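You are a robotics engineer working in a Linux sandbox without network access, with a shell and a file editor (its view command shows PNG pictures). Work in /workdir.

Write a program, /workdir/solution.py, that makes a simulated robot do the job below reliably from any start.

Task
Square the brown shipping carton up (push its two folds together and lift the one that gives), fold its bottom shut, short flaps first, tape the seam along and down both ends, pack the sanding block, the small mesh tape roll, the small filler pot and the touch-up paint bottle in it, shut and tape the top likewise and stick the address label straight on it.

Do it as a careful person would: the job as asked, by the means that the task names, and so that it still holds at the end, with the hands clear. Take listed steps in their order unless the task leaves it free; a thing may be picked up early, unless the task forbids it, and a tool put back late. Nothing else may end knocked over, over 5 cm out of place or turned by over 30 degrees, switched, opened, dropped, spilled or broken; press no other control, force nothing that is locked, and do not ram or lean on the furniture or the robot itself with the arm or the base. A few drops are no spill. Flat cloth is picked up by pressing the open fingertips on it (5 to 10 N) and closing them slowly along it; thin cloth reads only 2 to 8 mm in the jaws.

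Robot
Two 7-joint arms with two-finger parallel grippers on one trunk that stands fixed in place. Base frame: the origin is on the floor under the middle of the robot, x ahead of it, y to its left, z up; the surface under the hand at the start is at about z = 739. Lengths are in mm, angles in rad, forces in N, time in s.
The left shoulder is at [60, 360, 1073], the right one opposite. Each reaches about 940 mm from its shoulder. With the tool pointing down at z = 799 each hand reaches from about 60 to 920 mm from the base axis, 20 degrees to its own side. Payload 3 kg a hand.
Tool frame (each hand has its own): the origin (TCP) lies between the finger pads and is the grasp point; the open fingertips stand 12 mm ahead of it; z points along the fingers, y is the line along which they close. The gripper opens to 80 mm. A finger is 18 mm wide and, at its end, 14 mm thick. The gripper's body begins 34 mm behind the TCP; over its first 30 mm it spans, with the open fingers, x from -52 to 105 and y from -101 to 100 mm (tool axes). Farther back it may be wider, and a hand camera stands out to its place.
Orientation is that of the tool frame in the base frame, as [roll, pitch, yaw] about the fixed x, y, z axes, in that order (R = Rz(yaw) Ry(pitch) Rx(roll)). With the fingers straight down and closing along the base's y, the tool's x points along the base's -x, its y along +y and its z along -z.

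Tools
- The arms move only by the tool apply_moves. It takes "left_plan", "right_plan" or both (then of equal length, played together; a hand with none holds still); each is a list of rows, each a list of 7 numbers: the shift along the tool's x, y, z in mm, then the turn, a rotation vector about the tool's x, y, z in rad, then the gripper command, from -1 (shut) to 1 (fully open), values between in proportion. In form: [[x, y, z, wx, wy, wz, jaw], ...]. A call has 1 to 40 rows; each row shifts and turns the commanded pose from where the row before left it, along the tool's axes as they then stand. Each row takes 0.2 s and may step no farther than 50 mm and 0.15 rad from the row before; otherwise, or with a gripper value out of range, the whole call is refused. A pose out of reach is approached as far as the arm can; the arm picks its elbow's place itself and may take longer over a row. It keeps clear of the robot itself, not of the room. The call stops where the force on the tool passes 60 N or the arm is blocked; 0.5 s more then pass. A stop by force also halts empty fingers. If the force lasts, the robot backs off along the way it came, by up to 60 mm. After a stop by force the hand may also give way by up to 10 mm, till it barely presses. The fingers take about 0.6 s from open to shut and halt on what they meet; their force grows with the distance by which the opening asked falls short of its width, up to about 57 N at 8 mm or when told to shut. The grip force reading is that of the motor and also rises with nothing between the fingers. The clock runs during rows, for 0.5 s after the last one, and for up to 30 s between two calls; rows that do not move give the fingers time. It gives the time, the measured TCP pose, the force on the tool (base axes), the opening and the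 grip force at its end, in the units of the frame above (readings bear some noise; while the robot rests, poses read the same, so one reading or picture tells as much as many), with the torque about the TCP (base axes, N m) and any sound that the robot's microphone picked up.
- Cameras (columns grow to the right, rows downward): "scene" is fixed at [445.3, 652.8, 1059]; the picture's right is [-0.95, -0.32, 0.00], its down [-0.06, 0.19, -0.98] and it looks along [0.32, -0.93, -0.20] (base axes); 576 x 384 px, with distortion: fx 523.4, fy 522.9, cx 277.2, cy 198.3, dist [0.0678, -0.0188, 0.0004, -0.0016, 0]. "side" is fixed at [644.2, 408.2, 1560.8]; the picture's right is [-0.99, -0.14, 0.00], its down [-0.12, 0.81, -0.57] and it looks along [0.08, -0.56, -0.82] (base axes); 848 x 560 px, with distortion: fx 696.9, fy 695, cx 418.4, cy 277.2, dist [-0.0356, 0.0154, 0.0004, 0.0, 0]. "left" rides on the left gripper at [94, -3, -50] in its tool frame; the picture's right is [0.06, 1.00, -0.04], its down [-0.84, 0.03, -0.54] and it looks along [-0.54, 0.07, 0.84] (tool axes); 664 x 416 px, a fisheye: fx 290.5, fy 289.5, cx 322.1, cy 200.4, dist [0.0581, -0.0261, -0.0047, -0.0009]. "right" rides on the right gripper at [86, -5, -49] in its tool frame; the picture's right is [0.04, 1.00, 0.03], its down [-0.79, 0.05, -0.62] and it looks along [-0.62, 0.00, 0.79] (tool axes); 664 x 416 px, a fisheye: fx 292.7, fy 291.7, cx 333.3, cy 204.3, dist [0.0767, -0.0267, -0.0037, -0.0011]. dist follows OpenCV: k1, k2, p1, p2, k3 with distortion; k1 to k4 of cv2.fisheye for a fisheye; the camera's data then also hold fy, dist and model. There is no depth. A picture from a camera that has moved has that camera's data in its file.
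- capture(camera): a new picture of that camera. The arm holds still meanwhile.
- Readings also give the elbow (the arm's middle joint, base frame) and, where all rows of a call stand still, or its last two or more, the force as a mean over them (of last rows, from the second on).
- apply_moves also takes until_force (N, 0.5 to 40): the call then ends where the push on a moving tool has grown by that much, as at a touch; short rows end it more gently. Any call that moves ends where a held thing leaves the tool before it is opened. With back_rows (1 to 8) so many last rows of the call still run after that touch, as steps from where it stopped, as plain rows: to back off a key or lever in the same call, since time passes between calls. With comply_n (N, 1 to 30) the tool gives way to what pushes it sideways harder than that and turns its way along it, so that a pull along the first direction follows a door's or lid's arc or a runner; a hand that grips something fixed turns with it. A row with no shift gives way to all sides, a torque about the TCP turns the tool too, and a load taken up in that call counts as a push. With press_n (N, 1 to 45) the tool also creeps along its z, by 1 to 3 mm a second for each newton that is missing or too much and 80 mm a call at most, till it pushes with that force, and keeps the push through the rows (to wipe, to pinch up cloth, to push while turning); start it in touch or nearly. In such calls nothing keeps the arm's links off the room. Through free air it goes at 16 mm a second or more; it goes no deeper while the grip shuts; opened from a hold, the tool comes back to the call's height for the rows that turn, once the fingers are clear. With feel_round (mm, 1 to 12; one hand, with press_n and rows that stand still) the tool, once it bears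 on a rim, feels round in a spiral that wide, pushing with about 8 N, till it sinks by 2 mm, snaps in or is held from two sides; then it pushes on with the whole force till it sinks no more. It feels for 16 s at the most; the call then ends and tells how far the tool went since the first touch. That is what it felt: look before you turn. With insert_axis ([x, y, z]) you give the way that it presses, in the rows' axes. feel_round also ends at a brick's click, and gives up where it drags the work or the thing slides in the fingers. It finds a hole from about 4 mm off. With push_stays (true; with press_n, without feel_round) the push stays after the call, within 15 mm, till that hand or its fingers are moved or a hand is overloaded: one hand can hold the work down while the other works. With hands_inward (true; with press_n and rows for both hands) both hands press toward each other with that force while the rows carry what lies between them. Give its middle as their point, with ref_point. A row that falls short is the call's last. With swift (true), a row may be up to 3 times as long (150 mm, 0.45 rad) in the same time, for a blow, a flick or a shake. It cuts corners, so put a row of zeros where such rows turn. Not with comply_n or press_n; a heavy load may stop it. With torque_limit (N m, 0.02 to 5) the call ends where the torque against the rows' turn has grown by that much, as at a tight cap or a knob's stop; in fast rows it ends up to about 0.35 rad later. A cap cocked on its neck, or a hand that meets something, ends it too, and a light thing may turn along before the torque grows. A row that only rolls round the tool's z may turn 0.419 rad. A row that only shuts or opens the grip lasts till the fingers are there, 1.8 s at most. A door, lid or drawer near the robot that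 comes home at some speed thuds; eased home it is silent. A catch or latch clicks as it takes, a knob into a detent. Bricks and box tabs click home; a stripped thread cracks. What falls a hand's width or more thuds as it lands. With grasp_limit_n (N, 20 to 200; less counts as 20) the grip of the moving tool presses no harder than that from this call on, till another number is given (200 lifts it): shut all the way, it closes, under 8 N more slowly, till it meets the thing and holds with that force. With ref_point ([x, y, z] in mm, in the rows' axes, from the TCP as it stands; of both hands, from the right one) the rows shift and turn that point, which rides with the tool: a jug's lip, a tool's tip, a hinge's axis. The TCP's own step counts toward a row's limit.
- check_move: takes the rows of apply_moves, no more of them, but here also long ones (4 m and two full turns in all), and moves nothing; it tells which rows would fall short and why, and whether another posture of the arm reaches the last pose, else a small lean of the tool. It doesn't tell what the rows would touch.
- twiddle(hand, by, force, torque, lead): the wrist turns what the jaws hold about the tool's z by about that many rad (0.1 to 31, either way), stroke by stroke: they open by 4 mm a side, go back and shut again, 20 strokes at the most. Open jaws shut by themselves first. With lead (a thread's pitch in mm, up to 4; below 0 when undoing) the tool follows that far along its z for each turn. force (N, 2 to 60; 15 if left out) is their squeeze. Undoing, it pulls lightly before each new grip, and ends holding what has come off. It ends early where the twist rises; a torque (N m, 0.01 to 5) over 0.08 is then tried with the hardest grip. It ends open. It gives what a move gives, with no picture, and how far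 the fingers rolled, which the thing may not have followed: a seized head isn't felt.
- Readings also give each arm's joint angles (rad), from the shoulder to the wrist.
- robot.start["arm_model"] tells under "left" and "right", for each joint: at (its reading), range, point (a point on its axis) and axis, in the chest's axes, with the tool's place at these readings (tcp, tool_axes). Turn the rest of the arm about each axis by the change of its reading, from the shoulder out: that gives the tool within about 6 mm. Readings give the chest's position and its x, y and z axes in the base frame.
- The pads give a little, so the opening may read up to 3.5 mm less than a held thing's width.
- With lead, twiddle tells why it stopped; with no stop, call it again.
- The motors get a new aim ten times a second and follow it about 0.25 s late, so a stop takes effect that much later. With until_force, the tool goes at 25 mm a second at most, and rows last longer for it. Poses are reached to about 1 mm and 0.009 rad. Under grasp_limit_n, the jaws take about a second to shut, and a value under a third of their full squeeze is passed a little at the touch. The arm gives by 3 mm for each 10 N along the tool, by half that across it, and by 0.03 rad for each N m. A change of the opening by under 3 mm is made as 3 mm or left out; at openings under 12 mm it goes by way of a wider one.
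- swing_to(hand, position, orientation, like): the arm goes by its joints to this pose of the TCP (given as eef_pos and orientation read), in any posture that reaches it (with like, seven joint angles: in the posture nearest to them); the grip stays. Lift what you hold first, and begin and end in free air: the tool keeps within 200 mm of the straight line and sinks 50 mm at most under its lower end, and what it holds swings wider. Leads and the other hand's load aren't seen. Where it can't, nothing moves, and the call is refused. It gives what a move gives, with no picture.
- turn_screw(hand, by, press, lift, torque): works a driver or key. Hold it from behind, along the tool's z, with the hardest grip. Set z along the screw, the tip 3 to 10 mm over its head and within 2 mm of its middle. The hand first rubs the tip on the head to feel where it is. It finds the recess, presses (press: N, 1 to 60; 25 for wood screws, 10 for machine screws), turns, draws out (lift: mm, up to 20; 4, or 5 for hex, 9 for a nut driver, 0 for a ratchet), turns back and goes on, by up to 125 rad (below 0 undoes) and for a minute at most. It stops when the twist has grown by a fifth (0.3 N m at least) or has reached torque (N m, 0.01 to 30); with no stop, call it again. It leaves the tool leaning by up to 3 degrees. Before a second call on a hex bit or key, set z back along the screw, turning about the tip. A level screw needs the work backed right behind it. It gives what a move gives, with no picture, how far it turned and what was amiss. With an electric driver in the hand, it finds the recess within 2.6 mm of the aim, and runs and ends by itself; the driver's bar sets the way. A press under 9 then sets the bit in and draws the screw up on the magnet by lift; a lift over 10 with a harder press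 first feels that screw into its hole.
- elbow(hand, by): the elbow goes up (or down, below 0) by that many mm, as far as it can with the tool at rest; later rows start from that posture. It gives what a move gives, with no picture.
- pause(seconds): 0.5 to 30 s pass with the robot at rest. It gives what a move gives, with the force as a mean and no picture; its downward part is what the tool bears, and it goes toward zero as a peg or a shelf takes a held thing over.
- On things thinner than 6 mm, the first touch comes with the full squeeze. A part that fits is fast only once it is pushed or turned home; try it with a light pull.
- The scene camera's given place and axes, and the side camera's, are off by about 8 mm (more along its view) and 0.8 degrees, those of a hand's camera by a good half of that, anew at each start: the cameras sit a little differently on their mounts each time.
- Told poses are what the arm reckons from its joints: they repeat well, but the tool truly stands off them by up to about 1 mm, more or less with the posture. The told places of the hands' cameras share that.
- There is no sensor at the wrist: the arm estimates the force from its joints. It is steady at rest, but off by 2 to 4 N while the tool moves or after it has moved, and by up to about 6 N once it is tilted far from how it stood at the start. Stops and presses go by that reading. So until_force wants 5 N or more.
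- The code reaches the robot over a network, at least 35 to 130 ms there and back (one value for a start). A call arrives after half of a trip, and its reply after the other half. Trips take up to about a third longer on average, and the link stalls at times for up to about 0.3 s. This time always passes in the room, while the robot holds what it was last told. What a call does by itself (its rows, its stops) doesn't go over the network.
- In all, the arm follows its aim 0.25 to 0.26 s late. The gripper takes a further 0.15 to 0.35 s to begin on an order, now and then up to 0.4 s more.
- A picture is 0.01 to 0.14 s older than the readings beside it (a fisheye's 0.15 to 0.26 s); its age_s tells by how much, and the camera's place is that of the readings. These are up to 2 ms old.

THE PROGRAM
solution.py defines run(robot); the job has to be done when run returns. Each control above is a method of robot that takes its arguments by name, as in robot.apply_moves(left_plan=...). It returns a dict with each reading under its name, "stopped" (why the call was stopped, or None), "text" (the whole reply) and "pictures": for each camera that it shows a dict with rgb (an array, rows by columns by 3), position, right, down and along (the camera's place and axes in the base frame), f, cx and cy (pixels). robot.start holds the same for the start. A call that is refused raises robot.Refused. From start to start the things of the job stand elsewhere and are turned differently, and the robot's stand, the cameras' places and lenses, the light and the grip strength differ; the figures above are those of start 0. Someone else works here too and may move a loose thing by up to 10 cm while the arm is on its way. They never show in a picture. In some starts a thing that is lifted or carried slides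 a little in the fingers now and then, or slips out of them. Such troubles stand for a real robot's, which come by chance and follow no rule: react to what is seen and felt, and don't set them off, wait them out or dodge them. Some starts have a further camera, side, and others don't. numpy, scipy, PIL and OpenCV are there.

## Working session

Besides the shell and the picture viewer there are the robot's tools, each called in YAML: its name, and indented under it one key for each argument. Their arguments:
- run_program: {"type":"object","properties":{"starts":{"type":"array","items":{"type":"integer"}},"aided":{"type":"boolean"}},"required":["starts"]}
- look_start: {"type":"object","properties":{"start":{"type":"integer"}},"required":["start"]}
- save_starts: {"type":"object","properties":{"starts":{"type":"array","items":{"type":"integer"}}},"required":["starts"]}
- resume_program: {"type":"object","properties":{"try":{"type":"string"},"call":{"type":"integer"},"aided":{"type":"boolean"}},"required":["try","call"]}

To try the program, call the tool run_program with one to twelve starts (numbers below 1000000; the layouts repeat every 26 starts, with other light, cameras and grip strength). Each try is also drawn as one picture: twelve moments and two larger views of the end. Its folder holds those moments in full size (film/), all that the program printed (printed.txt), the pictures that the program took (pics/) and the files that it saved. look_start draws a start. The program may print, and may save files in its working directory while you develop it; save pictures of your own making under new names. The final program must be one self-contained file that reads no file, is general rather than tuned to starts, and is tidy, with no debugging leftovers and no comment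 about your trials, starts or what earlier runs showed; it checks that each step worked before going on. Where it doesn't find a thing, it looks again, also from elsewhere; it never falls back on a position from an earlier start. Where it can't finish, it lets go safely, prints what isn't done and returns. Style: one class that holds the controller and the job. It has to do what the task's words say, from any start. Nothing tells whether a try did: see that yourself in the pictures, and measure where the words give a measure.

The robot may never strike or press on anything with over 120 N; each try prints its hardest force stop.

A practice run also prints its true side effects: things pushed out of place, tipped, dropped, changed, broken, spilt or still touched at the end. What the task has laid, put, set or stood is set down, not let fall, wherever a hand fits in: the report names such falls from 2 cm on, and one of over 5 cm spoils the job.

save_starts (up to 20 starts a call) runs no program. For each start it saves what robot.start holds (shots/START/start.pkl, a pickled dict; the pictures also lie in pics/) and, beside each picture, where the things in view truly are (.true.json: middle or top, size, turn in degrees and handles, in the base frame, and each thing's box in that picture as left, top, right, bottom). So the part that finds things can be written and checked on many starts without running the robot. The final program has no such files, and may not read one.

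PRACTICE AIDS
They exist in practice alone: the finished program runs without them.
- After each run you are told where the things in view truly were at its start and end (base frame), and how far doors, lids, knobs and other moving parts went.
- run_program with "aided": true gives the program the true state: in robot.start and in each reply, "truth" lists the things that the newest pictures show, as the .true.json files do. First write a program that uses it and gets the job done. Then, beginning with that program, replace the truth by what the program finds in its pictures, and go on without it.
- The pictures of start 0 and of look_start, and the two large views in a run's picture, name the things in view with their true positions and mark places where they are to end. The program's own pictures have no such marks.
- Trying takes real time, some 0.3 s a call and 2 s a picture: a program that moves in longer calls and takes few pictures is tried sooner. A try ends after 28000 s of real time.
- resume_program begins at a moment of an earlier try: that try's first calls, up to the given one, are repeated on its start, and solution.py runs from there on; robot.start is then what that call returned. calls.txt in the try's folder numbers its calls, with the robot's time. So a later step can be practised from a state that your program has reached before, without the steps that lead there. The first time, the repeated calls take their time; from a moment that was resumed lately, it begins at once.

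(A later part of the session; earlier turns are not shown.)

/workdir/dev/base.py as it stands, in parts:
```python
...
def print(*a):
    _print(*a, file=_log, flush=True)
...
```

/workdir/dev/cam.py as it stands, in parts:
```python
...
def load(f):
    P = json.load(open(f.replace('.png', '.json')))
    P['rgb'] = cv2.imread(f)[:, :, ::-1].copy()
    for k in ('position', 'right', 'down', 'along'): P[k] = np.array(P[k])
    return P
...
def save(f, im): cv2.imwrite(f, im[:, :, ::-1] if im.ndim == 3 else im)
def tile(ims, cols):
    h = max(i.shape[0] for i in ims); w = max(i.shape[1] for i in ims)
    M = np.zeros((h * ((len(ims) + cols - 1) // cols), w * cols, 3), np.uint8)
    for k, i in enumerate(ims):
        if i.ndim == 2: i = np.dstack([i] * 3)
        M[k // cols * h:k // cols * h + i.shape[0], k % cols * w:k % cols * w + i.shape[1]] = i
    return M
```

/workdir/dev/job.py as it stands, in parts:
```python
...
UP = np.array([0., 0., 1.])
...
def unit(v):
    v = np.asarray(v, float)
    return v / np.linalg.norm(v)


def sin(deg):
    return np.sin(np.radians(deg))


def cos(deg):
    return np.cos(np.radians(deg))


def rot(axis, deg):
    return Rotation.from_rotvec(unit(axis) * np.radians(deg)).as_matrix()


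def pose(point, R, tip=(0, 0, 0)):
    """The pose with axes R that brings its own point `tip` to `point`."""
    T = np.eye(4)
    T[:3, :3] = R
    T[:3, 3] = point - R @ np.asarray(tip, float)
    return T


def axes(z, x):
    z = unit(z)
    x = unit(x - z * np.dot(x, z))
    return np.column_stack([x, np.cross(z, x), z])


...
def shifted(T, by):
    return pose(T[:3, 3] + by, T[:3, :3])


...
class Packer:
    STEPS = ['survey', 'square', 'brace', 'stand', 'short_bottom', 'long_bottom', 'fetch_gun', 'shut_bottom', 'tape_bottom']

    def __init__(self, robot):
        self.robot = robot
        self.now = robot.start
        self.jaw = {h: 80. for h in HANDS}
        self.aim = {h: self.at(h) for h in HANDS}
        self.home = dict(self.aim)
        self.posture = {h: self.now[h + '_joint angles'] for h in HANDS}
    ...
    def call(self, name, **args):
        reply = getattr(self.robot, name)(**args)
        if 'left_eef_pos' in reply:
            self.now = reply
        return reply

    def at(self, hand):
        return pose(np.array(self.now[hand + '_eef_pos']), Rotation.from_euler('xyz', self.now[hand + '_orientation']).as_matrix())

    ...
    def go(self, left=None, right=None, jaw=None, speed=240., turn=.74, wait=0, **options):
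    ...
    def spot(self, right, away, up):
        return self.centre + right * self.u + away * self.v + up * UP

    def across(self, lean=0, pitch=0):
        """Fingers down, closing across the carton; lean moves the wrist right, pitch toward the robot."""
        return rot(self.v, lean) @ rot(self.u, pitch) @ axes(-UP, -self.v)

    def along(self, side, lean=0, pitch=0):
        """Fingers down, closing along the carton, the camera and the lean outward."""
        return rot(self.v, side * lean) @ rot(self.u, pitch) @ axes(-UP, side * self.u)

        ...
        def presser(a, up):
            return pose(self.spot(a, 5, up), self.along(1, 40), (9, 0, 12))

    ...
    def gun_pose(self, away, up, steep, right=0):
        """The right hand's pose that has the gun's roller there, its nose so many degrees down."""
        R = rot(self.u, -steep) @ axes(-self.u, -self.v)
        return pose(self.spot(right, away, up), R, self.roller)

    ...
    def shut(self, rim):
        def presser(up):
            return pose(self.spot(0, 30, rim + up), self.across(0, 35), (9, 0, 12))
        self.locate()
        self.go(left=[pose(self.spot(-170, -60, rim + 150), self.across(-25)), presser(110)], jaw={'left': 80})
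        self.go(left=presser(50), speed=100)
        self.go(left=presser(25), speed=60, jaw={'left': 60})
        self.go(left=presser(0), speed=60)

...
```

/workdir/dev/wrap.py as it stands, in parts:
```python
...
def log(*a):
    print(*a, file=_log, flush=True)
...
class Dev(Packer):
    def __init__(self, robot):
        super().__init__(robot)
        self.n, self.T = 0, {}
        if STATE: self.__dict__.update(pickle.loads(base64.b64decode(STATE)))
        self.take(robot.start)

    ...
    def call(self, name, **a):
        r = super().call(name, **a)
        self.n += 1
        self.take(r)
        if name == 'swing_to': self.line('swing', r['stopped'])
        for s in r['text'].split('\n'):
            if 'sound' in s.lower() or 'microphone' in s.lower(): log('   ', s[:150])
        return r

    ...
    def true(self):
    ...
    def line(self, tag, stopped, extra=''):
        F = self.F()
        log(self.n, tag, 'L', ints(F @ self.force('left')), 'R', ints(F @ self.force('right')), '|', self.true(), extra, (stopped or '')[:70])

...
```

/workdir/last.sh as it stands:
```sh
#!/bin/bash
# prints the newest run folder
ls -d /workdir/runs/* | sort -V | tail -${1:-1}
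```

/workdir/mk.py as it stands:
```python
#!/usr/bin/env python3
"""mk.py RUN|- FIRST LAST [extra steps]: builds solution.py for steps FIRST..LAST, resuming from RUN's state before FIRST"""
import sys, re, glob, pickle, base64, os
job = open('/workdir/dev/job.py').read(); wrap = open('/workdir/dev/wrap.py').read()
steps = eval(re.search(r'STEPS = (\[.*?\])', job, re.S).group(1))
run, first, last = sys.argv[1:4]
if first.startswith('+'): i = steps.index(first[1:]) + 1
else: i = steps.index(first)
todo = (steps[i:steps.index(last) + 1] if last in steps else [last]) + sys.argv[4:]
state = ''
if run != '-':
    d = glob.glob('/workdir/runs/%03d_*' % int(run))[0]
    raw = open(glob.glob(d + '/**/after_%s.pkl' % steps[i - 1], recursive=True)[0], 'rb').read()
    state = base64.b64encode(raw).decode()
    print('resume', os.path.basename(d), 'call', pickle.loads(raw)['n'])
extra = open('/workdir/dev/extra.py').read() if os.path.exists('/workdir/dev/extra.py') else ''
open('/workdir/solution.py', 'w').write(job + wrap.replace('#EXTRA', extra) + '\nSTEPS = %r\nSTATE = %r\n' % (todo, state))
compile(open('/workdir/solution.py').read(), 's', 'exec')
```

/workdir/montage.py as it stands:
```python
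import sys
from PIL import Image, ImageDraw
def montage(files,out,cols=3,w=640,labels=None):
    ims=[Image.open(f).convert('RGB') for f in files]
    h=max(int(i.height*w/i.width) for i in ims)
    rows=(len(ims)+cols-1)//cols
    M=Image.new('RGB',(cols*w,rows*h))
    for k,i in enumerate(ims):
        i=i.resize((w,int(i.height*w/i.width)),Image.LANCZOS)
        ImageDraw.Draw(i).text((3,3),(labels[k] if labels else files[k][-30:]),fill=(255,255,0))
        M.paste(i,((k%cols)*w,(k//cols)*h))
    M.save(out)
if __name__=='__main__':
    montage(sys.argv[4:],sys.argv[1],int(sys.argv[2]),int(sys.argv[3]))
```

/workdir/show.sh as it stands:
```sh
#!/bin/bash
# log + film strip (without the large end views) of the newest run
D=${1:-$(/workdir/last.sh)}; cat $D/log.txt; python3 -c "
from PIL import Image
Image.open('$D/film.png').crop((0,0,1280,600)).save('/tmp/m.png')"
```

```bash
cd /workdir && ./show.sh
```

```text
== fetch_gun t=89
44 fetch_gun:245 L 1,-1,0 R 0,0,1 | c=2,-1,136 yaw0 tilt90 th88 b:89/89/52/45 t:0//2/1  
45 fetch_gun:246 L 1,-2,-2 R -1,0,0 | c=2,-1,136 yaw0 tilt90 th88 b:89/89/52/45 t:0//2/1  
46 fetch_gun:247 L 1,-2,-2 R -1,1,-1 | c=2,-1,136 yaw0 tilt90 th88 b:89/89/52/45 t:0//2/1 gun -43,18,-1 gap22.1 roller 364,311,28 tq-0.17  
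47 fetch_gun:248 L 1,-2,-2 R -1,1,-7 | c=2,-1,136 yaw0 tilt90 th88 b:89/89/52/45 t:0//2/1 gun -43,18,-1 gap22.1 roller 363,311,57 tq-0.38  
48 fetch_gun:249 L 0,-2,-1 R -1,-1,-6 | c=2,-1,136 yaw0 tilt90 th88 b:89/89/52/45 t:0//2/1 gun -42,18,-1 gap22.1 roller 365,311,277 tq-0.21  
== shut_bottom t=100
49 shut:255 L -1,0,-1 R -1,0,-6 | c=0,0,136 yaw0 tilt90 th88 b:89/89/52/45 t:0//2/1 gun -42,18,0 gap22.1 roller 363,312,278 tq-0.33  
50 shut:256 L 0,0,0 R -1,0,-5 | c=0,0,136 yaw0 tilt90 th88 b:89/89/52/45 t:0//2/1 gun -42,18,0 gap22.1 roller 362,312,278 tq-0.33  
51 shut:257 L 1,0,13 R -1,0,-5 | c=-2,-1,136 yaw1 tilt90 th88 b:89/89/63/60 t:0//2/1 gun -42,18,-1 gap22.1 roller 362,311,279 tq-0.31  
52 shut:258 L 0,-3,36 R -1,1,-4 | c=1,0,136 yaw1 tilt90 th88 b:89/89/71/68 t:0//0/3 gun -43,18,-1 gap22.1 roller 363,311,279 tq-0.42  MISS left 1,0,24 0.03 q [ 0.1  0.9  0.7  1.5 -1.1  0.5  0.9]
      left joints allow a turn about the tool's z of: [4.538, -2.269] 
TROUBLE strict
```

View /workdir/runs/025_start8/film.png

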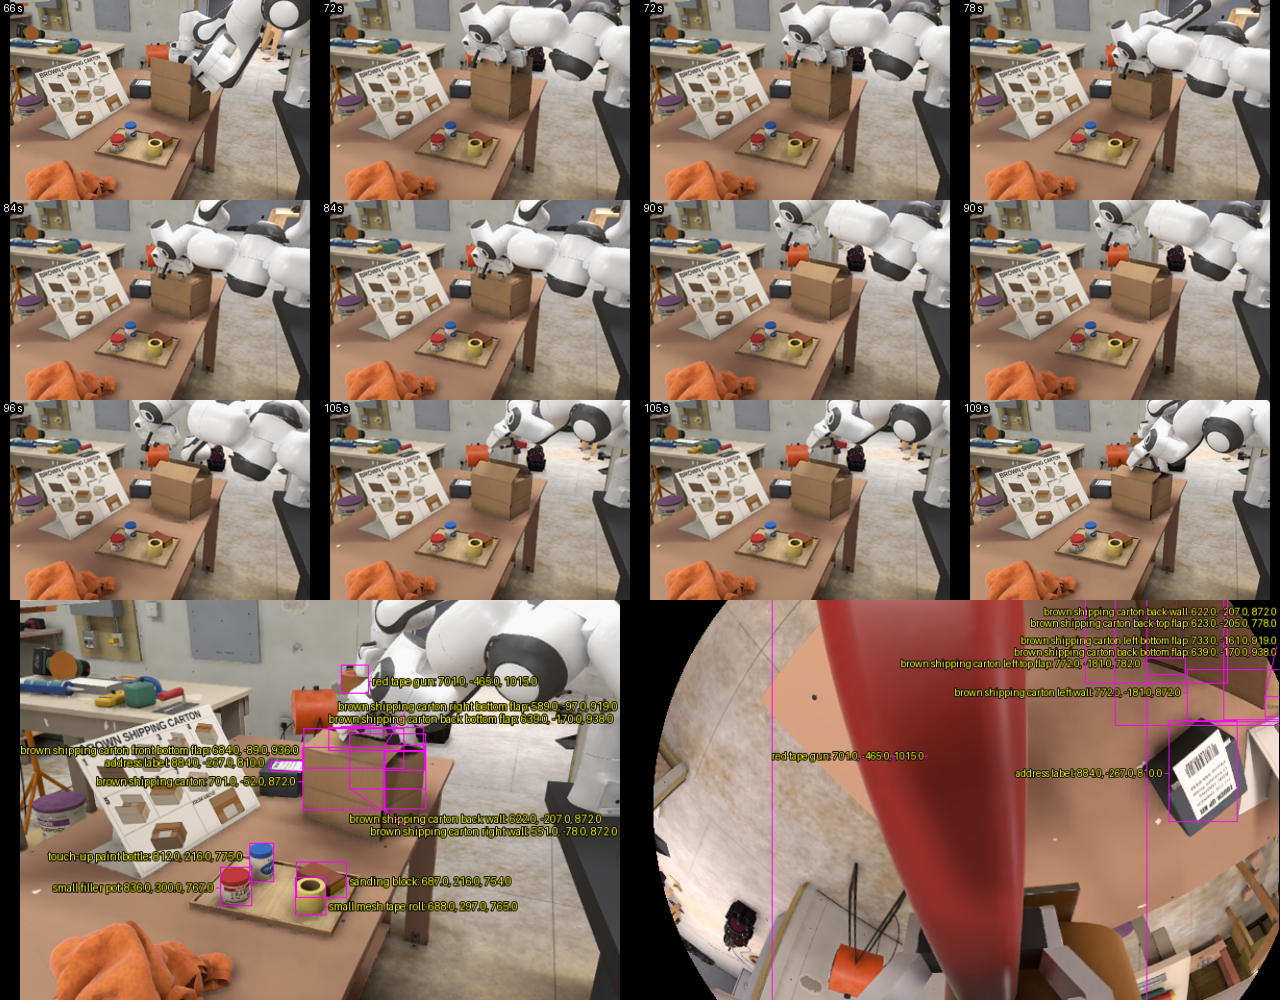

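```bash
cd /workdir && python3 - <<'E'
s=open('dev/job.py').read()
s=s.replace("pose(self.spot(0, 30, rim + up), self.across(0, 35), (9, 0, 12))","pose(self.spot(0, 10, rim + up), rot(UP, -35) @ self.across(0, 22), (9, 0, 12))")
s=s.replace("self.go(left=presser(25), speed=60, jaw={'left': 60})","self.go(left=presser(20), speed=60)")
s=s.replace("self.go(left=presser(0), speed=60)","self.go(left=presser(-5), speed=60)")
open('dev/job.py','w').write(s)
E
./mk.py 25 shut_bottom tape_bottom
```

```text
resume 025_start8 call 48
```

resume_program:
  try: "025_start8"
  call: 48
  aided: true

```text
start 8: the program ran to its end; ended at 123 s after 17 calls; force stops 0; side effects: owner carton back bottom is still touched; owner carton front bottom is still touched; owner gun is still touched; picture: runs/026_start8/film.png
truly, at the start (base frame, mm): brown shipping carton middle [670.0, -77.0, 737.0], turned -107.0 degrees; sanding block middle [687.0, 216.0, 754.0], turned 61.0 degrees; brown shipping carton inside top [628.0, -64.0, 824.0], turned -107.0 degrees; small mesh tape roll middle [688.0, 297.0, 765.0], turned -178.0 degrees; small filler pot middle [836.0, 300.0, 767.0], turned -134.0 degrees; touch-up paint bottle middle [812.0, 216.0, 775.0], turned 78.0 degrees; address label middle [884.0, -267.0, 810.0], turned -86.0 degrees; brown shipping carton back bottom flap middle [530.0, -211.0, 747.0], turned to 0.0 degrees (shut 90.0, open 0.0); touch-up goods board middle [763.0, 259.0, 741.0], turned -96.0 degrees; brown shipping carton back wall middle [620.0, -239.0, 747.0], turned to 178.0 degrees (shut 90.0, open 0.0); brown shipping carton left bottom flap middle [595.0, -17.0, 744.0], turned to 0.0 degrees (shut 90.0, open 0.0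); brown shipping carton back top flap middle [710.0, -267.0, 747.0], turned to 0.0 degrees (shut 90.0, open 0.0); brown shipping carton front bottom flap middle [581.0, -49.0, 737.0], turned to 0.0 degrees (shut 90.0, open 0.0); brown shipping carton left wall middle [681.0, -43.0, 744.0], turned to 2.0 degrees (shut 90.0, open 0.0); brown shipping carton front top flap middle [760.0, -105.0, 737.0], turned to 0.0 degrees (shut 90.0, open 0.0); red tape gun middle [702.0, -464.0, 764.0], turned -39.0 degrees
truly, at the end (base frame, mm): brown shipping carton middle [703.0, -51.0, 872.0], turned 154.0 degrees; sanding block middle [687.0, 216.0, 754.0], turned 61.0 degrees; brown shipping carton inside top [665.0, -129.0, 916.0], turned 154.0 degrees; small mesh tape roll middle [688.0, 297.0, 765.0], turned -178.0 degrees; small filler pot middle [836.0, 300.0, 767.0], turned -134.0 degrees; touch-up paint bottle middle [812.0, 216.0, 775.0], turned 78.0 degrees; address label middle [884.0, -267.0, 810.0], turned -86.0 degrees; brown shipping carton back bottom flap middle [640.0, -166.0, 922.0], turned to 90.3 degrees (shut 90.0, open 0.0); brown shipping carton front bottom flap middle [684.0, -90.0, 922.0], turned to 90.2 degrees (shut 90.0, open 0.0); brown shipping carton left bottom flap middle [734.0, -160.0, 919.0], turned to 90.0 degrees (shut 90.0, open 0.0); red tape gun middle [756.0, -174.0, 1084.0], turned -26.0 degrees; brown shipping carton right bottom flap middle [590.0, -95.0, 919.0], turned to 90.0 degrees (shut 90.0, open 0.0); brown shipping carton left wall middle [772.0, -181.0, 872.0], turned to 87.7 degrees (shut 90.0, open 0.0); brown shipping carton right wall middle [552.0, -75.0, 872.0], turned to 87.7 degrees (shut 90.0, open 0.0);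 brown shipping carton front top flap middle [702.0, -52.0, 778.0], turned to 2.0 degrees (shut 90.0, open 0.0); brown shipping carton left top flap middle [772.0, -181.0, 782.0], turned to 0.0 degrees (shut 90.0, open 0.0)
truly, parts that move: brown shipping carton back bottom flap turns from 90 (shut) to 0 (open) degrees: 0 at the start, 0 to 90.3 on the way, 90.3 at the end; brown shipping carton back wall turns from 90 (shut) to 0 (open) degrees: 178 at the start, 92.3 to 178 on the way, 92.3 at the end; brown shipping carton left bottom flap turns from 90 (shut) to 0 (open) degrees: 0 at the start, 0 to 90 on the way, 90 at the end; brown shipping carton back top flap turns from 90 (shut) to 0 (open) degrees: 0 at the start, 0 to 1.5 on the way, 1.4 at the end; brown shipping carton front bottom flap turns from 90 (shut) to 0 (open) degrees: 0 at the start, 0 to 90.2 on the way, 90.2 at the end; brown shipping carton left wall turns from 90 (shut) to 0 (open) degrees: 2 at the start, 2 to 87.7 on the way, 87.7 at the end; brown shipping carton front top flap turns from 90 (shut) to 0 (open) degrees: 0 at the start, 0 to 2.5 on the way, 2 at the end; brown shipping carton right bottom flap turns from 90 (shut) to 0 (open) degrees: 88.8 at the start, 88.8 to 90 on the way, 90 at the end
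```

```bash
cd /workdir && ./show.sh
```

```text
== shut_bottom t=100
49 shut:255 L 0,0,0 R 1,0,-6 | c=0,0,136 yaw0 tilt90 th88 b:/89/52/45 t:0//2/1  
50 shut:256 L 1,-1,1 R -1,-1,-5 | c=0,0,136 yaw0 tilt90 th88 b:/89/52/50 t:0//2/1  
51 shut:257 L 0,-2,6 R -1,-1,-5 | c=-2,0,136 yaw0 tilt90 th88 b:/89/69/69 t:0//2/1  
52 shut:258 L 0,1,12 R -1,-1,-5 | c=-1,0,136 yaw0 tilt90 th88 b:/90/90/90 t:0//2/1  
== tape_bottom t=108
53 tape:262 L 0,-2,13 R 1,0,-8 | c=0,0,136 yaw0 tilt90 th88 b:/90/90/90 t:0//2/2  
54 tape:263 L 1,0,12 R -1,0,-7 | c=0,0,136 yaw0 tilt90 th88 b:/90/90/90 t:0//2/1  
55 tape:265 L 1,0,13 R -1,3,-8 | c=0,0,136 yaw0 tilt90 th88 b:/90/90/90 t:0//2/1  
56 tape:265 L 1,0,12 R 0,5,-7 | c=0,0,136 yaw0 tilt90 th88 b:/90/90/90 t:0//2/1  
57 tape:265 L 0,-1,13 R -2,6,-8 | c=0,-1,136 yaw0 tilt90 th88 b:/90/90/90 t:0//2/1  
58 tape:267 L 0,-1,13 R 0,4,-8 | c=0,-1,136 yaw0 tilt90 th88 b:/90/90/90 t:0//2/1  
59 tape:267 L 1,0,12 R 1,4,-7 | c=0,-1,136 yaw0 tilt90 th88 b:/90/90/90 t:0//2/1  
60 tape:267 L 1,-1,13 R -1,5,-8 | c=0,-1,136 yaw0 tilt90 th88 b:/90/90/90 t:0//2/1  
61 tape:268 L 0,-1,12 R 1,1,-3 | c=0,-1,136 yaw0 tilt90 th88 b:/90/90/90 t:0//2/1  
62 tape:270 L 0,0,12 R -1,2,-1 | c=0,-1,136 yaw0 tilt90 th88 b:/90/90/90 t:0//2/1  
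63 tape:270 L 0,0,12 R 0,2,0 | c=0,-1,136 yaw0 tilt90 th88 b:/90/90/90 t:0//2/1  
```

```bash
cd /workdir && python3 - <<'E'
import sys; sys.path.insert(0,'/workdir/dev')
from cam import *
fs=sorted(glob.glob('/workdir/runs/026_start8/pics/*.png')); print(fs)
a=load(fs[-2])['rgb']; b=load(fs[-1])['rgb']
save('/tmp/m.png',tile([cv2.resize(a[60:268,200:480],None,fx=2,fy=2,interpolation=cv2.INTER_CUBIC),b],2))
E
tail -c 900 runs/026_start8/printed.txt; tail -3 runs/026_start8/calls.txt
```

```text
['/workdir/runs/026_start8/pics/090_scene.png', '/workdir/runs/026_start8/pics/091_left.png']
63 123.1 s apply_moves
64 123.2 s capture
65 123.3 s capture
```

View /tmp/m.png

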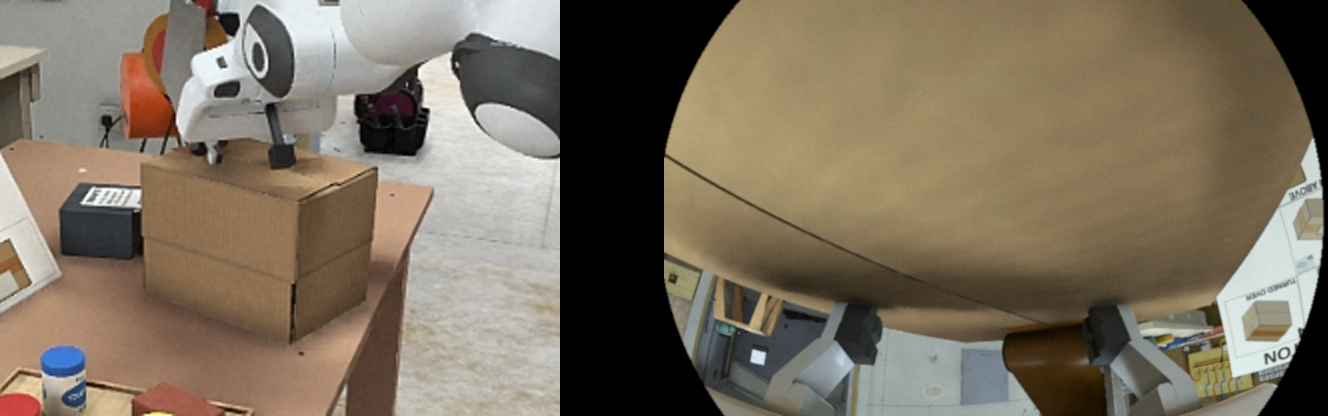

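```bash
cd /workdir && cat > dev/extra.py <<'E'

    def peek(self, hand, eye, target, up=UP):
        P = self.call('capture', camera=hand)['pictures'][hand] if not hasattr(self, 'cam_' + hand) else None
        if P is not None:
            C = np.eye(4); C[:3, :3] = np.column_stack([P['right'], P['down'], P['along']]); C[:3, 3] = P['position']
            setattr(self, 'cam_' + hand, np.linalg.inv(self.at(hand)) @ C)
        z = unit(target - eye); x = unit(np.cross(z, up))
        T = pose(eye, axes(z, x)) @ np.linalg.inv(getattr(self, 'cam_' + hand))
        return pose(T[:3, 3], axes(T[:3, 2], T[:3, 0]))

    def x1(self):
        rim = 186
        L = self.aim['left']
        self.go(left=shifted(L, 30 * UP))
        self.go(left=pose(self.spot(-150, 100, rim + 30), self.along(-1, 30)))
        self.call('capture', camera='left')
        for a, st in ((40, 70), (0, 55), (-60, 40)):
            self.go(right=self.gun_pose(a, rim + 11, st), speed=60)
        self.call('capture', camera='left')
        self.call('capture', camera='scene')
E
sed -i "s/if 'sound' in s.lower() or 'microphone' in s.lower(): log('   ', s\[:150\])/if s.strip() and not s.startswith(('left', 'right', 'chest', 'time_s', 'scene', 'side', 'stops so far', 'picture')): log('   ', s[:130])/" dev/wrap.py
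sed -i "s/'shut_bottom', 'tape_bottom'\]/'shut_bottom', 'tape_bottom', 'turn_over']/" dev/job.py
./mk.py 26 +tape_bottom x1
```

```text
resume 026_start8 call 65
```

resume_program:
  try: "026_start8"
  call: 65
  aided: true

```text
start 8: the program ran to its end; ended at 127 s after 2 calls; force stops 0; side effects: owner gun is still touched; picture: runs/027_start8/film.png
truly, at the start (base frame, mm): brown shipping carton middle [670.0, -77.0, 737.0], turned -107.0 degrees; sanding block middle [687.0, 216.0, 754.0], turned 61.0 degrees; brown shipping carton inside top [628.0, -64.0, 824.0], turned -107.0 degrees; small mesh tape roll middle [688.0, 297.0, 765.0], turned -178.0 degrees; small filler pot middle [836.0, 300.0, 767.0], turned -134.0 degrees; touch-up paint bottle middle [812.0, 216.0, 775.0], turned 78.0 degrees; address label middle [884.0, -267.0, 810.0], turned -86.0 degrees; brown shipping carton back bottom flap middle [530.0, -211.0, 747.0], turned to 0.0 degrees (shut 90.0, open 0.0); touch-up goods board middle [763.0, 259.0, 741.0], turned -96.0 degrees; brown shipping carton back wall middle [620.0, -239.0, 747.0], turned to 178.0 degrees (shut 90.0, open 0.0); brown shipping carton left bottom flap middle [595.0, -17.0, 744.0], turned to 0.0 degrees (shut 90.0, open 0.0); brown shipping carton back top flap middle [710.0, -267.0, 747.0], turned to 0.0 degrees (shut 90.0, open 0.0); brown shipping carton front bottom flap middle [581.0, -49.0, 737.0], turned to 0.0 degrees (shut 90.0, open 0.0); brown shipping carton left wall middle [681.0, -43.0, 744.0], turned to 2.0 degrees (shut 90.0, open 0.0); brown shipping carton front top flap middle [760.0, -105.0, 737.0], turned to 0.0 degrees (shut 90.0, open 0.0); red tape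 gun middle [702.0, -464.0, 764.0], turned -39.0 degrees
truly, at the end (base frame, mm): brown shipping carton middle [703.0, -51.0, 872.0], turned 154.0 degrees; sanding block middle [687.0, 216.0, 754.0], turned 61.0 degrees; brown shipping carton inside top [665.0, -129.0, 916.0], turned 154.0 degrees; small mesh tape roll middle [688.0, 297.0, 765.0], turned -178.0 degrees; small filler pot middle [836.0, 300.0, 767.0], turned -134.0 degrees; touch-up paint bottle middle [812.0, 216.0, 775.0], turned 78.0 degrees; address label middle [884.0, -267.0, 810.0], turned -86.0 degrees; red tape gun middle [756.0, -174.0, 1084.0], turned -23.0 degrees; brown shipping carton front bottom flap middle [684.0, -90.0, 922.0], turned to 90.2 degrees (shut 90.0, open 0.0); brown shipping carton left bottom flap middle [734.0, -160.0, 919.0], turned to 90.0 degrees (shut 90.0, open 0.0); brown shipping carton back bottom flap middle [640.0, -166.0, 922.0], turned to 90.3 degrees (shut 90.0, open 0.0); brown shipping carton right bottom flap middle [590.0, -95.0, 919.0], turned to 90.0 degrees (shut 90.0, open 0.0); brown shipping carton front top flap middle [702.0, -52.0, 778.0], turned to 2.0 degrees (shut 90.0, open 0.0); brown shipping carton left top flap middle [772.0, -181.0, 782.0], turned to 0.0 degrees (shut 90.0, open 0.0); brown shipping carton back wall middle [621.0, -204.0, 872.0], turned to 92.3 degrees (shut 90.0, open 0.0); brown shipping carton right wall middle [552.0, -75.0, 872.0], turned to 87.7 degrees (shut 90.0, open 0.0)
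truly, parts that move: brown shipping carton back bottom flap turns from 90 (shut) to 0 (open) degrees: 0 at the start, 0 to 90.3 on the way, 90.3 at the end; brown shipping carton back wall turns from 90 (shut) to 0 (open) degrees: 178 at the start, 92.3 to 178 on the way, 92.3 at the end; brown shipping carton left bottom flap turns from 90 (shut) to 0 (open) degrees: 0 at the start, 0 to 90 on the way, 90 at the end; brown shipping carton back top flap turns from 90 (shut) to 0 (open) degrees: 0 at the start, 0 to 1.5 on the way, 1.4 at the end; brown shipping carton front bottom flap turns from 90 (shut) to 0 (open) degrees: 0 at the start, 0 to 90.2 on the way, 90.2 at the end; brown shipping carton left wall turns from 90 (shut) to 0 (open) degrees: 2 at the start, 2 to 2 on the way, 2 at the end; brown shipping carton front top flap turns from 90 (shut) to 0 (open) degrees: 0 at the start, 0 to 2.5 on the way, 2 at the end; brown shipping carton right bottom flap turns from 90 (shut) to 0 (open) degrees: 88.8 at the start, 88.8 to 90 on the way, 90 at the end
```

```bash
cd /workdir && ./show.sh; cat > pics.sh <<'E'
#!/bin/bash
# montage of the last N pictures of the newest run
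python3 /workdir/montage.py /tmp/m.png ${2:-2} ${3:-600} $(ls $(/workdir/last.sh)/pics/*.png | tail -$1)
E
chmod +x pics.sh; ./pics.sh 3 3 520
```

```text
== x1 t=123
66 x1:382 L 1,-2,-1 R 0,1,0 | c=0,-1,136 yaw0 tilt90 th88 b:90/90/90/90 t://2/1 gun -41,17,0 gap22.1 roller 0,79,199 tq-0.21  
67 x1:383 L 1,-1,-2 R 1,0,0 | c=0,-1,136 yaw0 tilt90 th88 b:90/90/90/90 t:0//2/ gun -41,17,0 gap22.1 roller -1,79,199 tq-0.16  MISS left 47,-27,2 0.29 q [ 0.2  1.4  1.1  0.4 -0.6  1.4 -1.2]
      left hand out of reach, approached as far as the arm can: row 5 (row 5: the arm is stretched; short by 4.0 mm and 0.017 rad) left joints allow a turn about the tool's z of: [2.443, -3.316] 
TROUBLE strict
```

View /tmp/m.png

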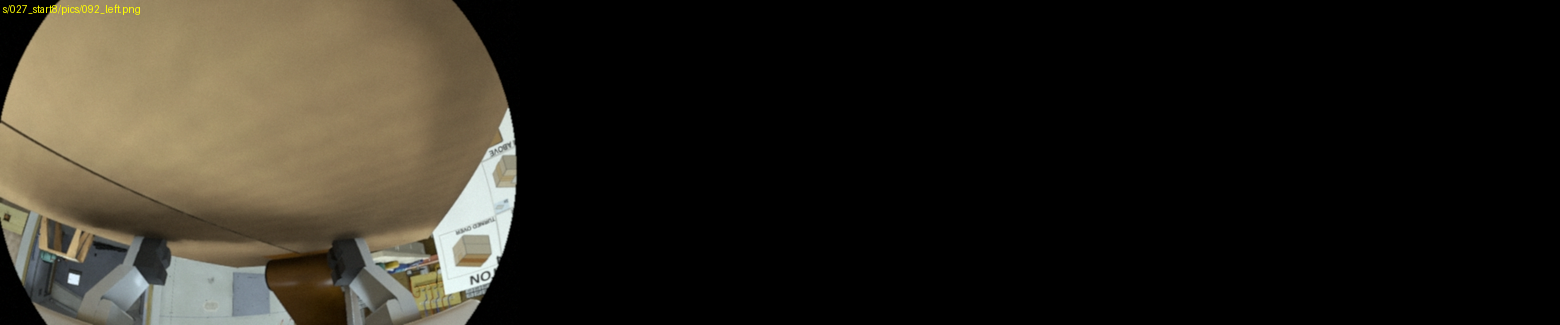

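```bash
cd /workdir && python3 - <<'E'
s=open('dev/extra.py').read()
s=s[:s.index('    def x1')]+'''    def x1(self):
        rim = 186
        self.aim['left'] = self.at('left')
        for a, st in ((60, 75), (30, 70), (0, 55), (-60, 40)):
            self.go(right=self.gun_pose(a, rim + 11, st), speed=60)
        self.call('capture', camera='left')
        self.call('capture', camera='scene')
'''
open('dev/extra.py','w').write(s)
E
./mk.py 26 +tape_bottom x1
```

```text
resume 026_start8 call 65
```

resume_program:
  try: "027_start8"
  call: 67
  aided: true

```text
start 8: the program ran to its end; ended at 134 s after 6 calls; force stops 0; side effects: owner gun is still touched; picture: runs/028_start8/film.png
truly, at the start (base frame, mm): brown shipping carton middle [670.0, -77.0, 737.0], turned -107.0 degrees; sanding block middle [687.0, 216.0, 754.0], turned 61.0 degrees; brown shipping carton inside top [628.0, -64.0, 824.0], turned -107.0 degrees; small mesh tape roll middle [688.0, 297.0, 765.0], turned -178.0 degrees; small filler pot middle [836.0, 300.0, 767.0], turned -134.0 degrees; touch-up paint bottle middle [812.0, 216.0, 775.0], turned 78.0 degrees; address label middle [884.0, -267.0, 810.0], turned -86.0 degrees; brown shipping carton back bottom flap middle [530.0, -211.0, 747.0], turned to 0.0 degrees (shut 90.0, open 0.0); touch-up goods board middle [763.0, 259.0, 741.0], turned -96.0 degrees; brown shipping carton back wall middle [620.0, -239.0, 747.0], turned to 178.0 degrees (shut 90.0, open 0.0); brown shipping carton left bottom flap middle [595.0, -17.0, 744.0], turned to 0.0 degrees (shut 90.0, open 0.0); brown shipping carton back top flap middle [710.0, -267.0, 747.0], turned to 0.0 degrees (shut 90.0, open 0.0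); brown shipping carton front bottom flap middle [581.0, -49.0, 737.0], turned to 0.0 degrees (shut 90.0, open 0.0); brown shipping carton left wall middle [681.0, -43.0, 744.0], turned to 2.0 degrees (shut 90.0, open 0.0); brown shipping carton front top flap middle [760.0, -105.0, 737.0], turned to 0.0 degrees (shut 90.0, open 0.0); red tape gun middle [702.0, -464.0, 764.0], turned -39.0 degrees
truly, at the end (base frame, mm): brown shipping carton middle [703.0, -51.0, 872.0], turned 154.0 degrees; sanding block middle [687.0, 216.0, 754.0], turned 61.0 degrees; brown shipping carton inside top [665.0, -129.0, 916.0], turned 154.0 degrees; small mesh tape roll middle [688.0, 297.0, 765.0], turned -178.0 degrees; small filler pot middle [836.0, 300.0, 767.0], turned -134.0 degrees; touch-up paint bottle middle [812.0, 216.0, 775.0], turned 78.0 degrees; address label middle [884.0, -267.0, 810.0], turned -86.0 degrees; red tape gun middle [540.0, -68.0, 1064.0], turned -26.0 degrees; brown shipping carton front bottom flap middle [684.0, -90.0, 922.0], turned to 90.2 degrees (shut 90.0, open 0.0); brown shipping carton left wall middle [772.0, -181.0, 872.0], turned to 87.7 degrees (shut 90.0, open 0.0); brown shipping carton back bottom flap middle [640.0, -166.0, 922.0], turned to 90.3 degrees (shut 90.0, open 0.0); brown shipping carton right bottom flap middle [590.0, -95.0, 919.0], turned to 90.0 degrees (shut 90.0, open 0.0); brown shipping carton front top flap middle [702.0, -52.0, 778.0], turned to 1.9 degrees (shut 90.0, open 0.0); brown shipping carton left top flap middle [772.0, -181.0, 782.0], turned to 0.0 degrees (shut 90.0, open 0.0); brown shipping carton right wall middle [552.0, -75.0, 872.0], turned to 87.7 degrees (shut 90.0, open 0.0); brown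 shipping carton right top flap middle [553.0, -75.0, 782.0], turned to 1.1 degrees (shut 90.0, open 0.0)
truly, parts that move: brown shipping carton back bottom flap turns from 90 (shut) to 0 (open) degrees: 0 at the start, 0 to 90.3 on the way, 90.3 at the end; brown shipping carton back wall turns from 90 (shut) to 0 (open) degrees: 178 at the start, 178 to 178 on the way, 178 at the end; brown shipping carton left bottom flap turns from 90 (shut) to 0 (open) degrees: 0 at the start, 0 to 90 on the way, 90 at the end; brown shipping carton back top flap turns from 90 (shut) to 0 (open) degrees: 0 at the start, 0 to 0 on the way, 0 at the end; brown shipping carton front bottom flap turns from 90 (shut) to 0 (open) degrees: 0 at the start, 0 to 90.2 on the way, 90.2 at the end; brown shipping carton left wall turns from 90 (shut) to 0 (open) degrees: 2 at the start, 2 to 87.7 on the way, 87.7 at the end; brown shipping carton front top flap turns from 90 (shut) to 0 (open) degrees: 0 at the start, 0 to 2 on the way, 1.9 at the end; brown shipping carton right bottom flap turns from 90 (shut) to 0 (open) degrees: 90 at the start, 90 to 90 on the way, 90 at the end
```

```bash
cd /workdir && ./show.sh; ./pics.sh 2 2 600
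```

```text
== x1 t=126
    heard: rip
66 x1:383 L -1,-2,-1 R 0,1,2 | c=0,0,136 yaw0 tilt90 th88 b:90/90/90/90 t:0//2/ gun -41,17,0 gap22.1 roller 0,60,199 tq0.16  
    heard: rip
67 x1:383 L 0,-2,0 R 1,3,5 | c=0,0,136 yaw0 tilt90 th88 b:90/90/90/90 t:0//2/ gun -41,17,0 gap22.1 roller 0,31,199 tq0.18  
    heard: rip
68 x1:383 L 1,-1,-2 R -1,3,-1 | c=0,0,136 yaw0 tilt90 th88 b:90/90/90/90 t:0//2/ gun -42,17,0 gap21.9 roller -1,1,199 tq0.52  
    heard: rip, rip
69 x1:383 L 0,-1,-1 R 0,2,0 | c=0,0,136 yaw0 tilt90 th88 b:90/90/90/90 t:0//2/ gun -42,17,0 gap21.9 roller 0,-58,200 tq0.42  
    taken
    taken
```

View /tmp/m.png

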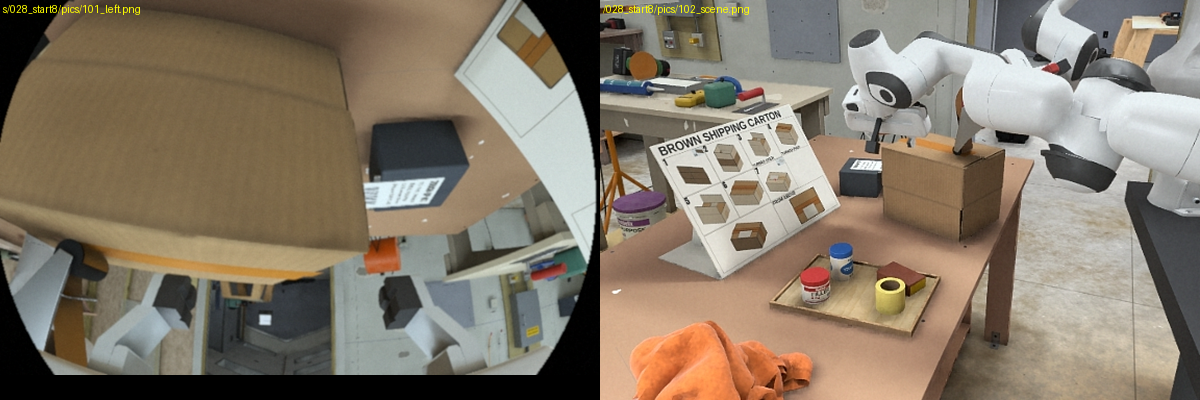

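```bash
cd /workdir && python3 - <<'E'
s=open('dev/extra.py').read()
s=s[:s.index('    def x1')]+'''    def x1(self):
        rim = 186
        self.aim['left'] = self.at('left')
        self.aim['right'] = self.gun_pose(-60, rim + 11, 40)
        hold = lambda up: pose(self.spot(-60, 0, rim + up), self.along(-1, 25), (9, 0, 12))
        self.go(left=hold(30))
        self.go(left=hold(-5), speed=60)
        self.go(right=self.gun_pose(-120, rim + 11, 25), speed=60)
        self.go(right=[self.gun_pose(-122 - 8 * sin(t), rim + 2 + 8 * cos(t), 25) for t in (30, 60, 90)], speed=40)
        for up in (-20, -40, -60):
            self.go(right=self.gun_pose(-132, rim + up, 25), speed=60)
        self.call('capture', camera='scene')
        for st in (35, 45, 55, 65, 75, 85):
            self.go(right=self.gun_pose(-132 - max(0, st - 55) * .4, rim - 60, st), speed=60)
        self.call('capture', camera='scene')
        for a in (-155, -170, -200):
            self.go(right=self.gun_pose(a, rim - 60, 85), speed=60)
        self.call('capture', camera='scene')
        log(self.now.keys())
'''
open('dev/extra.py','w').write(s)
s=open('dev/wrap.py').read()
s=s.replace("'stops so far', 'picture')): log('   ', s[:130])","'stops so far', 'picture', 'taken')): self.heard += ' [' + s[:130] + ']'")
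s=s.replace("self.true(), extra, (stopped or '')[:70])","self.true(), extra, (stopped or '')[:70], self.heard); self.heard = ''")
s=s.replace("        self.n, self.T = 0, {}","        self.n, self.T, self.heard = 0, {}, ''")
open('dev/wrap.py','w').write(s)
E
./mk.py 26 +tape_bottom x1
```

```text
resume 026_start8 call 65
```

resume_program:
  try: "028_start8"
  call: 71
  aided: true

```text
start 8: the program ran to its end; ended at 150 s after 13 calls; force stops 0; side effects: owner carton front bottom is still touched; owner gun is still touched; picture: runs/029_start8/film.png
truly, at the start (base frame, mm): brown shipping carton middle [670.0, -77.0, 737.0], turned -107.0 degrees; sanding block middle [687.0, 216.0, 754.0], turned 61.0 degrees; brown shipping carton inside top [628.0, -64.0, 824.0], turned -107.0 degrees; small mesh tape roll middle [688.0, 297.0, 765.0], turned -178.0 degrees; small filler pot middle [836.0, 300.0, 767.0], turned -134.0 degrees; touch-up paint bottle middle [812.0, 216.0, 775.0], turned 78.0 degrees; address label middle [884.0, -267.0, 810.0], turned -86.0 degrees; brown shipping carton back bottom flap middle [530.0, -211.0, 747.0], turned to 0.0 degrees (shut 90.0, open 0.0); touch-up goods board middle [763.0, 259.0, 741.0], turned -96.0 degrees; brown shipping carton back wall middle [620.0, -239.0, 747.0], turned to 178.0 degrees (shut 90.0, open 0.0); brown shipping carton left bottom flap middle [595.0, -17.0, 744.0], turned to 0.0 degrees (shut 90.0, open 0.0); brown shipping carton back top flap middle [710.0, -267.0, 747.0], turned to 0.0 degrees (shut 90.0, open 0.0); brown shipping carton front bottom flap middle [581.0, -49.0, 737.0], turned to 0.0 degrees (shut 90.0, open 0.0); brown shipping carton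 left wall middle [681.0, -43.0, 744.0], turned to 2.0 degrees (shut 90.0, open 0.0); brown shipping carton front top flap middle [760.0, -105.0, 737.0], turned to 0.0 degrees (shut 90.0, open 0.0); red tape gun middle [702.0, -464.0, 764.0], turned -39.0 degrees
truly, at the end (base frame, mm): brown shipping carton middle [706.0, -50.0, 872.0], turned 156.0 degrees; sanding block middle [687.0, 216.0, 754.0], turned 61.0 degrees; brown shipping carton inside top [670.0, -129.0, 916.0], turned 156.0 degrees; small mesh tape roll middle [688.0, 297.0, 765.0], turned -178.0 degrees; small filler pot middle [836.0, 300.0, 767.0], turned -134.0 degrees; touch-up paint bottle middle [812.0, 216.0, 775.0], turned 78.0 degrees; address label middle [884.0, -267.0, 810.0], turned -86.0 degrees; brown shipping carton front bottom flap middle [688.0, -90.0, 922.0], turned to 90.3 degrees (shut 90.0, open 0.0); red tape gun middle [539.0, -64.0, 1020.0], turned -30.0 degrees; brown shipping carton right bottom flap middle [595.0, -97.0, 918.0], turned to 90.0 degrees (shut 90.0, open 0.0); brown shipping carton back bottom flap middle [647.0, -167.0, 922.0], turned to 90.3 degrees (shut 90.0, open 0.0); brown shipping carton right wall middle [556.0, -79.0, 872.0], turned to 87.8 degrees (shut 90.0, open 0.0); brown shipping carton left wall middle [779.0, -178.0, 872.0], turned to 87.8 degrees (shut 90.0, open 0.0); brown shipping carton front top flap middle [705.0, -51.0, 778.0], turned to 1.7 degrees (shut 90.0, open 0.0); brown shipping carton right top flap middle [557.0, -79.0, 782.0], turned to 1.1 degrees (shut 90.0, open 0.0); brown shipping carton left top flap middle [779.0, -178.0, 782.0], turned to 0.0 degrees (shut 90.0, open 0.0)
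truly, parts that move: brown shipping carton back bottom flap turns from 90 (shut) to 0 (open) degrees: 0 at the start, 0 to 90.3 on the way, 90.3 at the end; brown shipping carton back wall turns from 90 (shut) to 0 (open) degrees: 178 at the start, 178 to 178 on the way, 178 at the end; brown shipping carton left bottom flap turns from 90 (shut) to 0 (open) degrees: 0 at the start, 0 to 90 on the way, 90 at the end; brown shipping carton back top flap turns from 90 (shut) to 0 (open) degrees: 0 at the start, 0 to 0 on the way, 0 at the end; brown shipping carton front bottom flap turns from 90 (shut) to 0 (open) degrees: 0 at the start, 0 to 90.3 on the way, 90.3 at the end; brown shipping carton left wall turns from 90 (shut) to 0 (open) degrees: 2 at the start, 2 to 87.8 on the way, 87.8 at the end; brown shipping carton front top flap turns from 90 (shut) to 0 (open) degrees: 0 at the start, 0 to 2.1 on the way, 1.7 at the end; brown shipping carton right bottom flap turns from 90 (shut) to 0 (open) degrees: 90 at the start, 90 to 90 on the way, 90 at the end
```

```bash
cd /workdir && ./show.sh; python3 - <<'E'
import sys; sys.path.insert(0,'/workdir/dev')
from cam import *
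fs=sorted(glob.glob('/workdir/runs/029_start8/pics/*scene.png'))[-3:]
save('/tmp/m.png',tile([cv2.resize(load(f)['rgb'][60:268,260:480],None,fx=2,fy=2,interpolation=cv2.INTER_CUBIC) for f in fs],3))
E
```

```text
== x1 t=134
66 x1:384 L 1,-2,-1 R -1,2,-2 | c=0,0,136 yaw0 tilt90 th88 b:90/90/90/90 t:/1/2/ gun -43,18,0 gap21.9 roller 0,-58,200 tq0.42    [heard: rip]
67 x1:385 L 1,-7,14 R -2,2,0 | c=0,-1,136 yaw0 tilt90 th88 b:90/90/90/90 t:/1/2/ gun -43,18,0 gap21.9 roller 0,-59,199 tq0.41   
68 x1:386 L 1,-8,14 R -1,1,-5 | c=0,0,136 yaw0 tilt90 th88 b:90/90/90/90 t:/1/2/ gun -42,18,0 gap21.9 roller 0,-119,199 tq0.28    [heard: rip]
69 x1:387 L 2,-3,13 R 1,-6,-1 | c=0,1,136 yaw0 tilt90 th88 b:90/90/90/90 t:/1/2/ gun -42,18,0 gap21.9 roller -2,-132,190 tq0.29   
70 x1:389 L 1,1,13 R -1,-2,-6 | c=0,2,136 yaw1 tilt90 th88 b:90/90/90/90 t:/1/2/ gun -42,18,0 gap22.1 roller 0,-134,163 tq-0.45    [heard: rip]
71 x1:389 L 2,1,13 R -1,-2,-5 | c=0,2,136 yaw1 tilt90 th88 b:90/90/90/90 t:/1/2/ gun -42,18,0 gap22.1 roller -1,-134,143 tq-0.77   
72 x1:389 L 2,2,13 R 0,-2,-6 | c=0,2,136 yaw1 tilt90 th88 b:90/90/90/90 t:/1/2/ gun -43,18,0 gap22.1 roller 0,-135,123 tq-0.77   
74 x1:392 L 2,1,13 R 0,-1,-7 | c=0,2,136 yaw1 tilt90 th88 b:90/90/90/90 t:/1/2/ gun -42,17,0 gap22.1 roller 0,-134,124 tq-0.63   
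75 x1:392 L 2,1,13 R 0,-2,-7 | c=0,2,136 yaw0 tilt90 th88 b:90/90/90/90 t:/1/2/ gun -42,18,-1 gap22.1 roller -1,-134,124 tq-0.69   
76 x1:392 L 1,5,12 R 1,-10,-3 | c=-1,2,136 yaw1 tilt90 th88 b:90/90/90/90 t:/1/2/ gun -43,17,0 gap22.1 roller -1,-139,126 tq-0.94    [heard: snap]
77 x1:392 L 0,6,11 R 0,-17,6 | c=-2,4,136 yaw2 tilt90 th88 b:90/90/90/90 t:/1/2/ gun -42,16,-1 gap22.3 roller -3,-146,130 tq-1.10   
78 x1:392 L 1,7,11 R -1,-12,17 | c=-2,5,136 yaw2 tilt90 th88 b:90/90/90/90 t:/1/2/ gun -42,12,-1 gap23.7 roller -7,-149,136 tq-1.04  MISS right -4,-6,10 0.02 q [-1.8  0.1  2.2  2.5  2.3  1.1  0.2]
      right joints allow a turn about the tool's z of: [1.92, -3.665]  
TROUBLE strict
```

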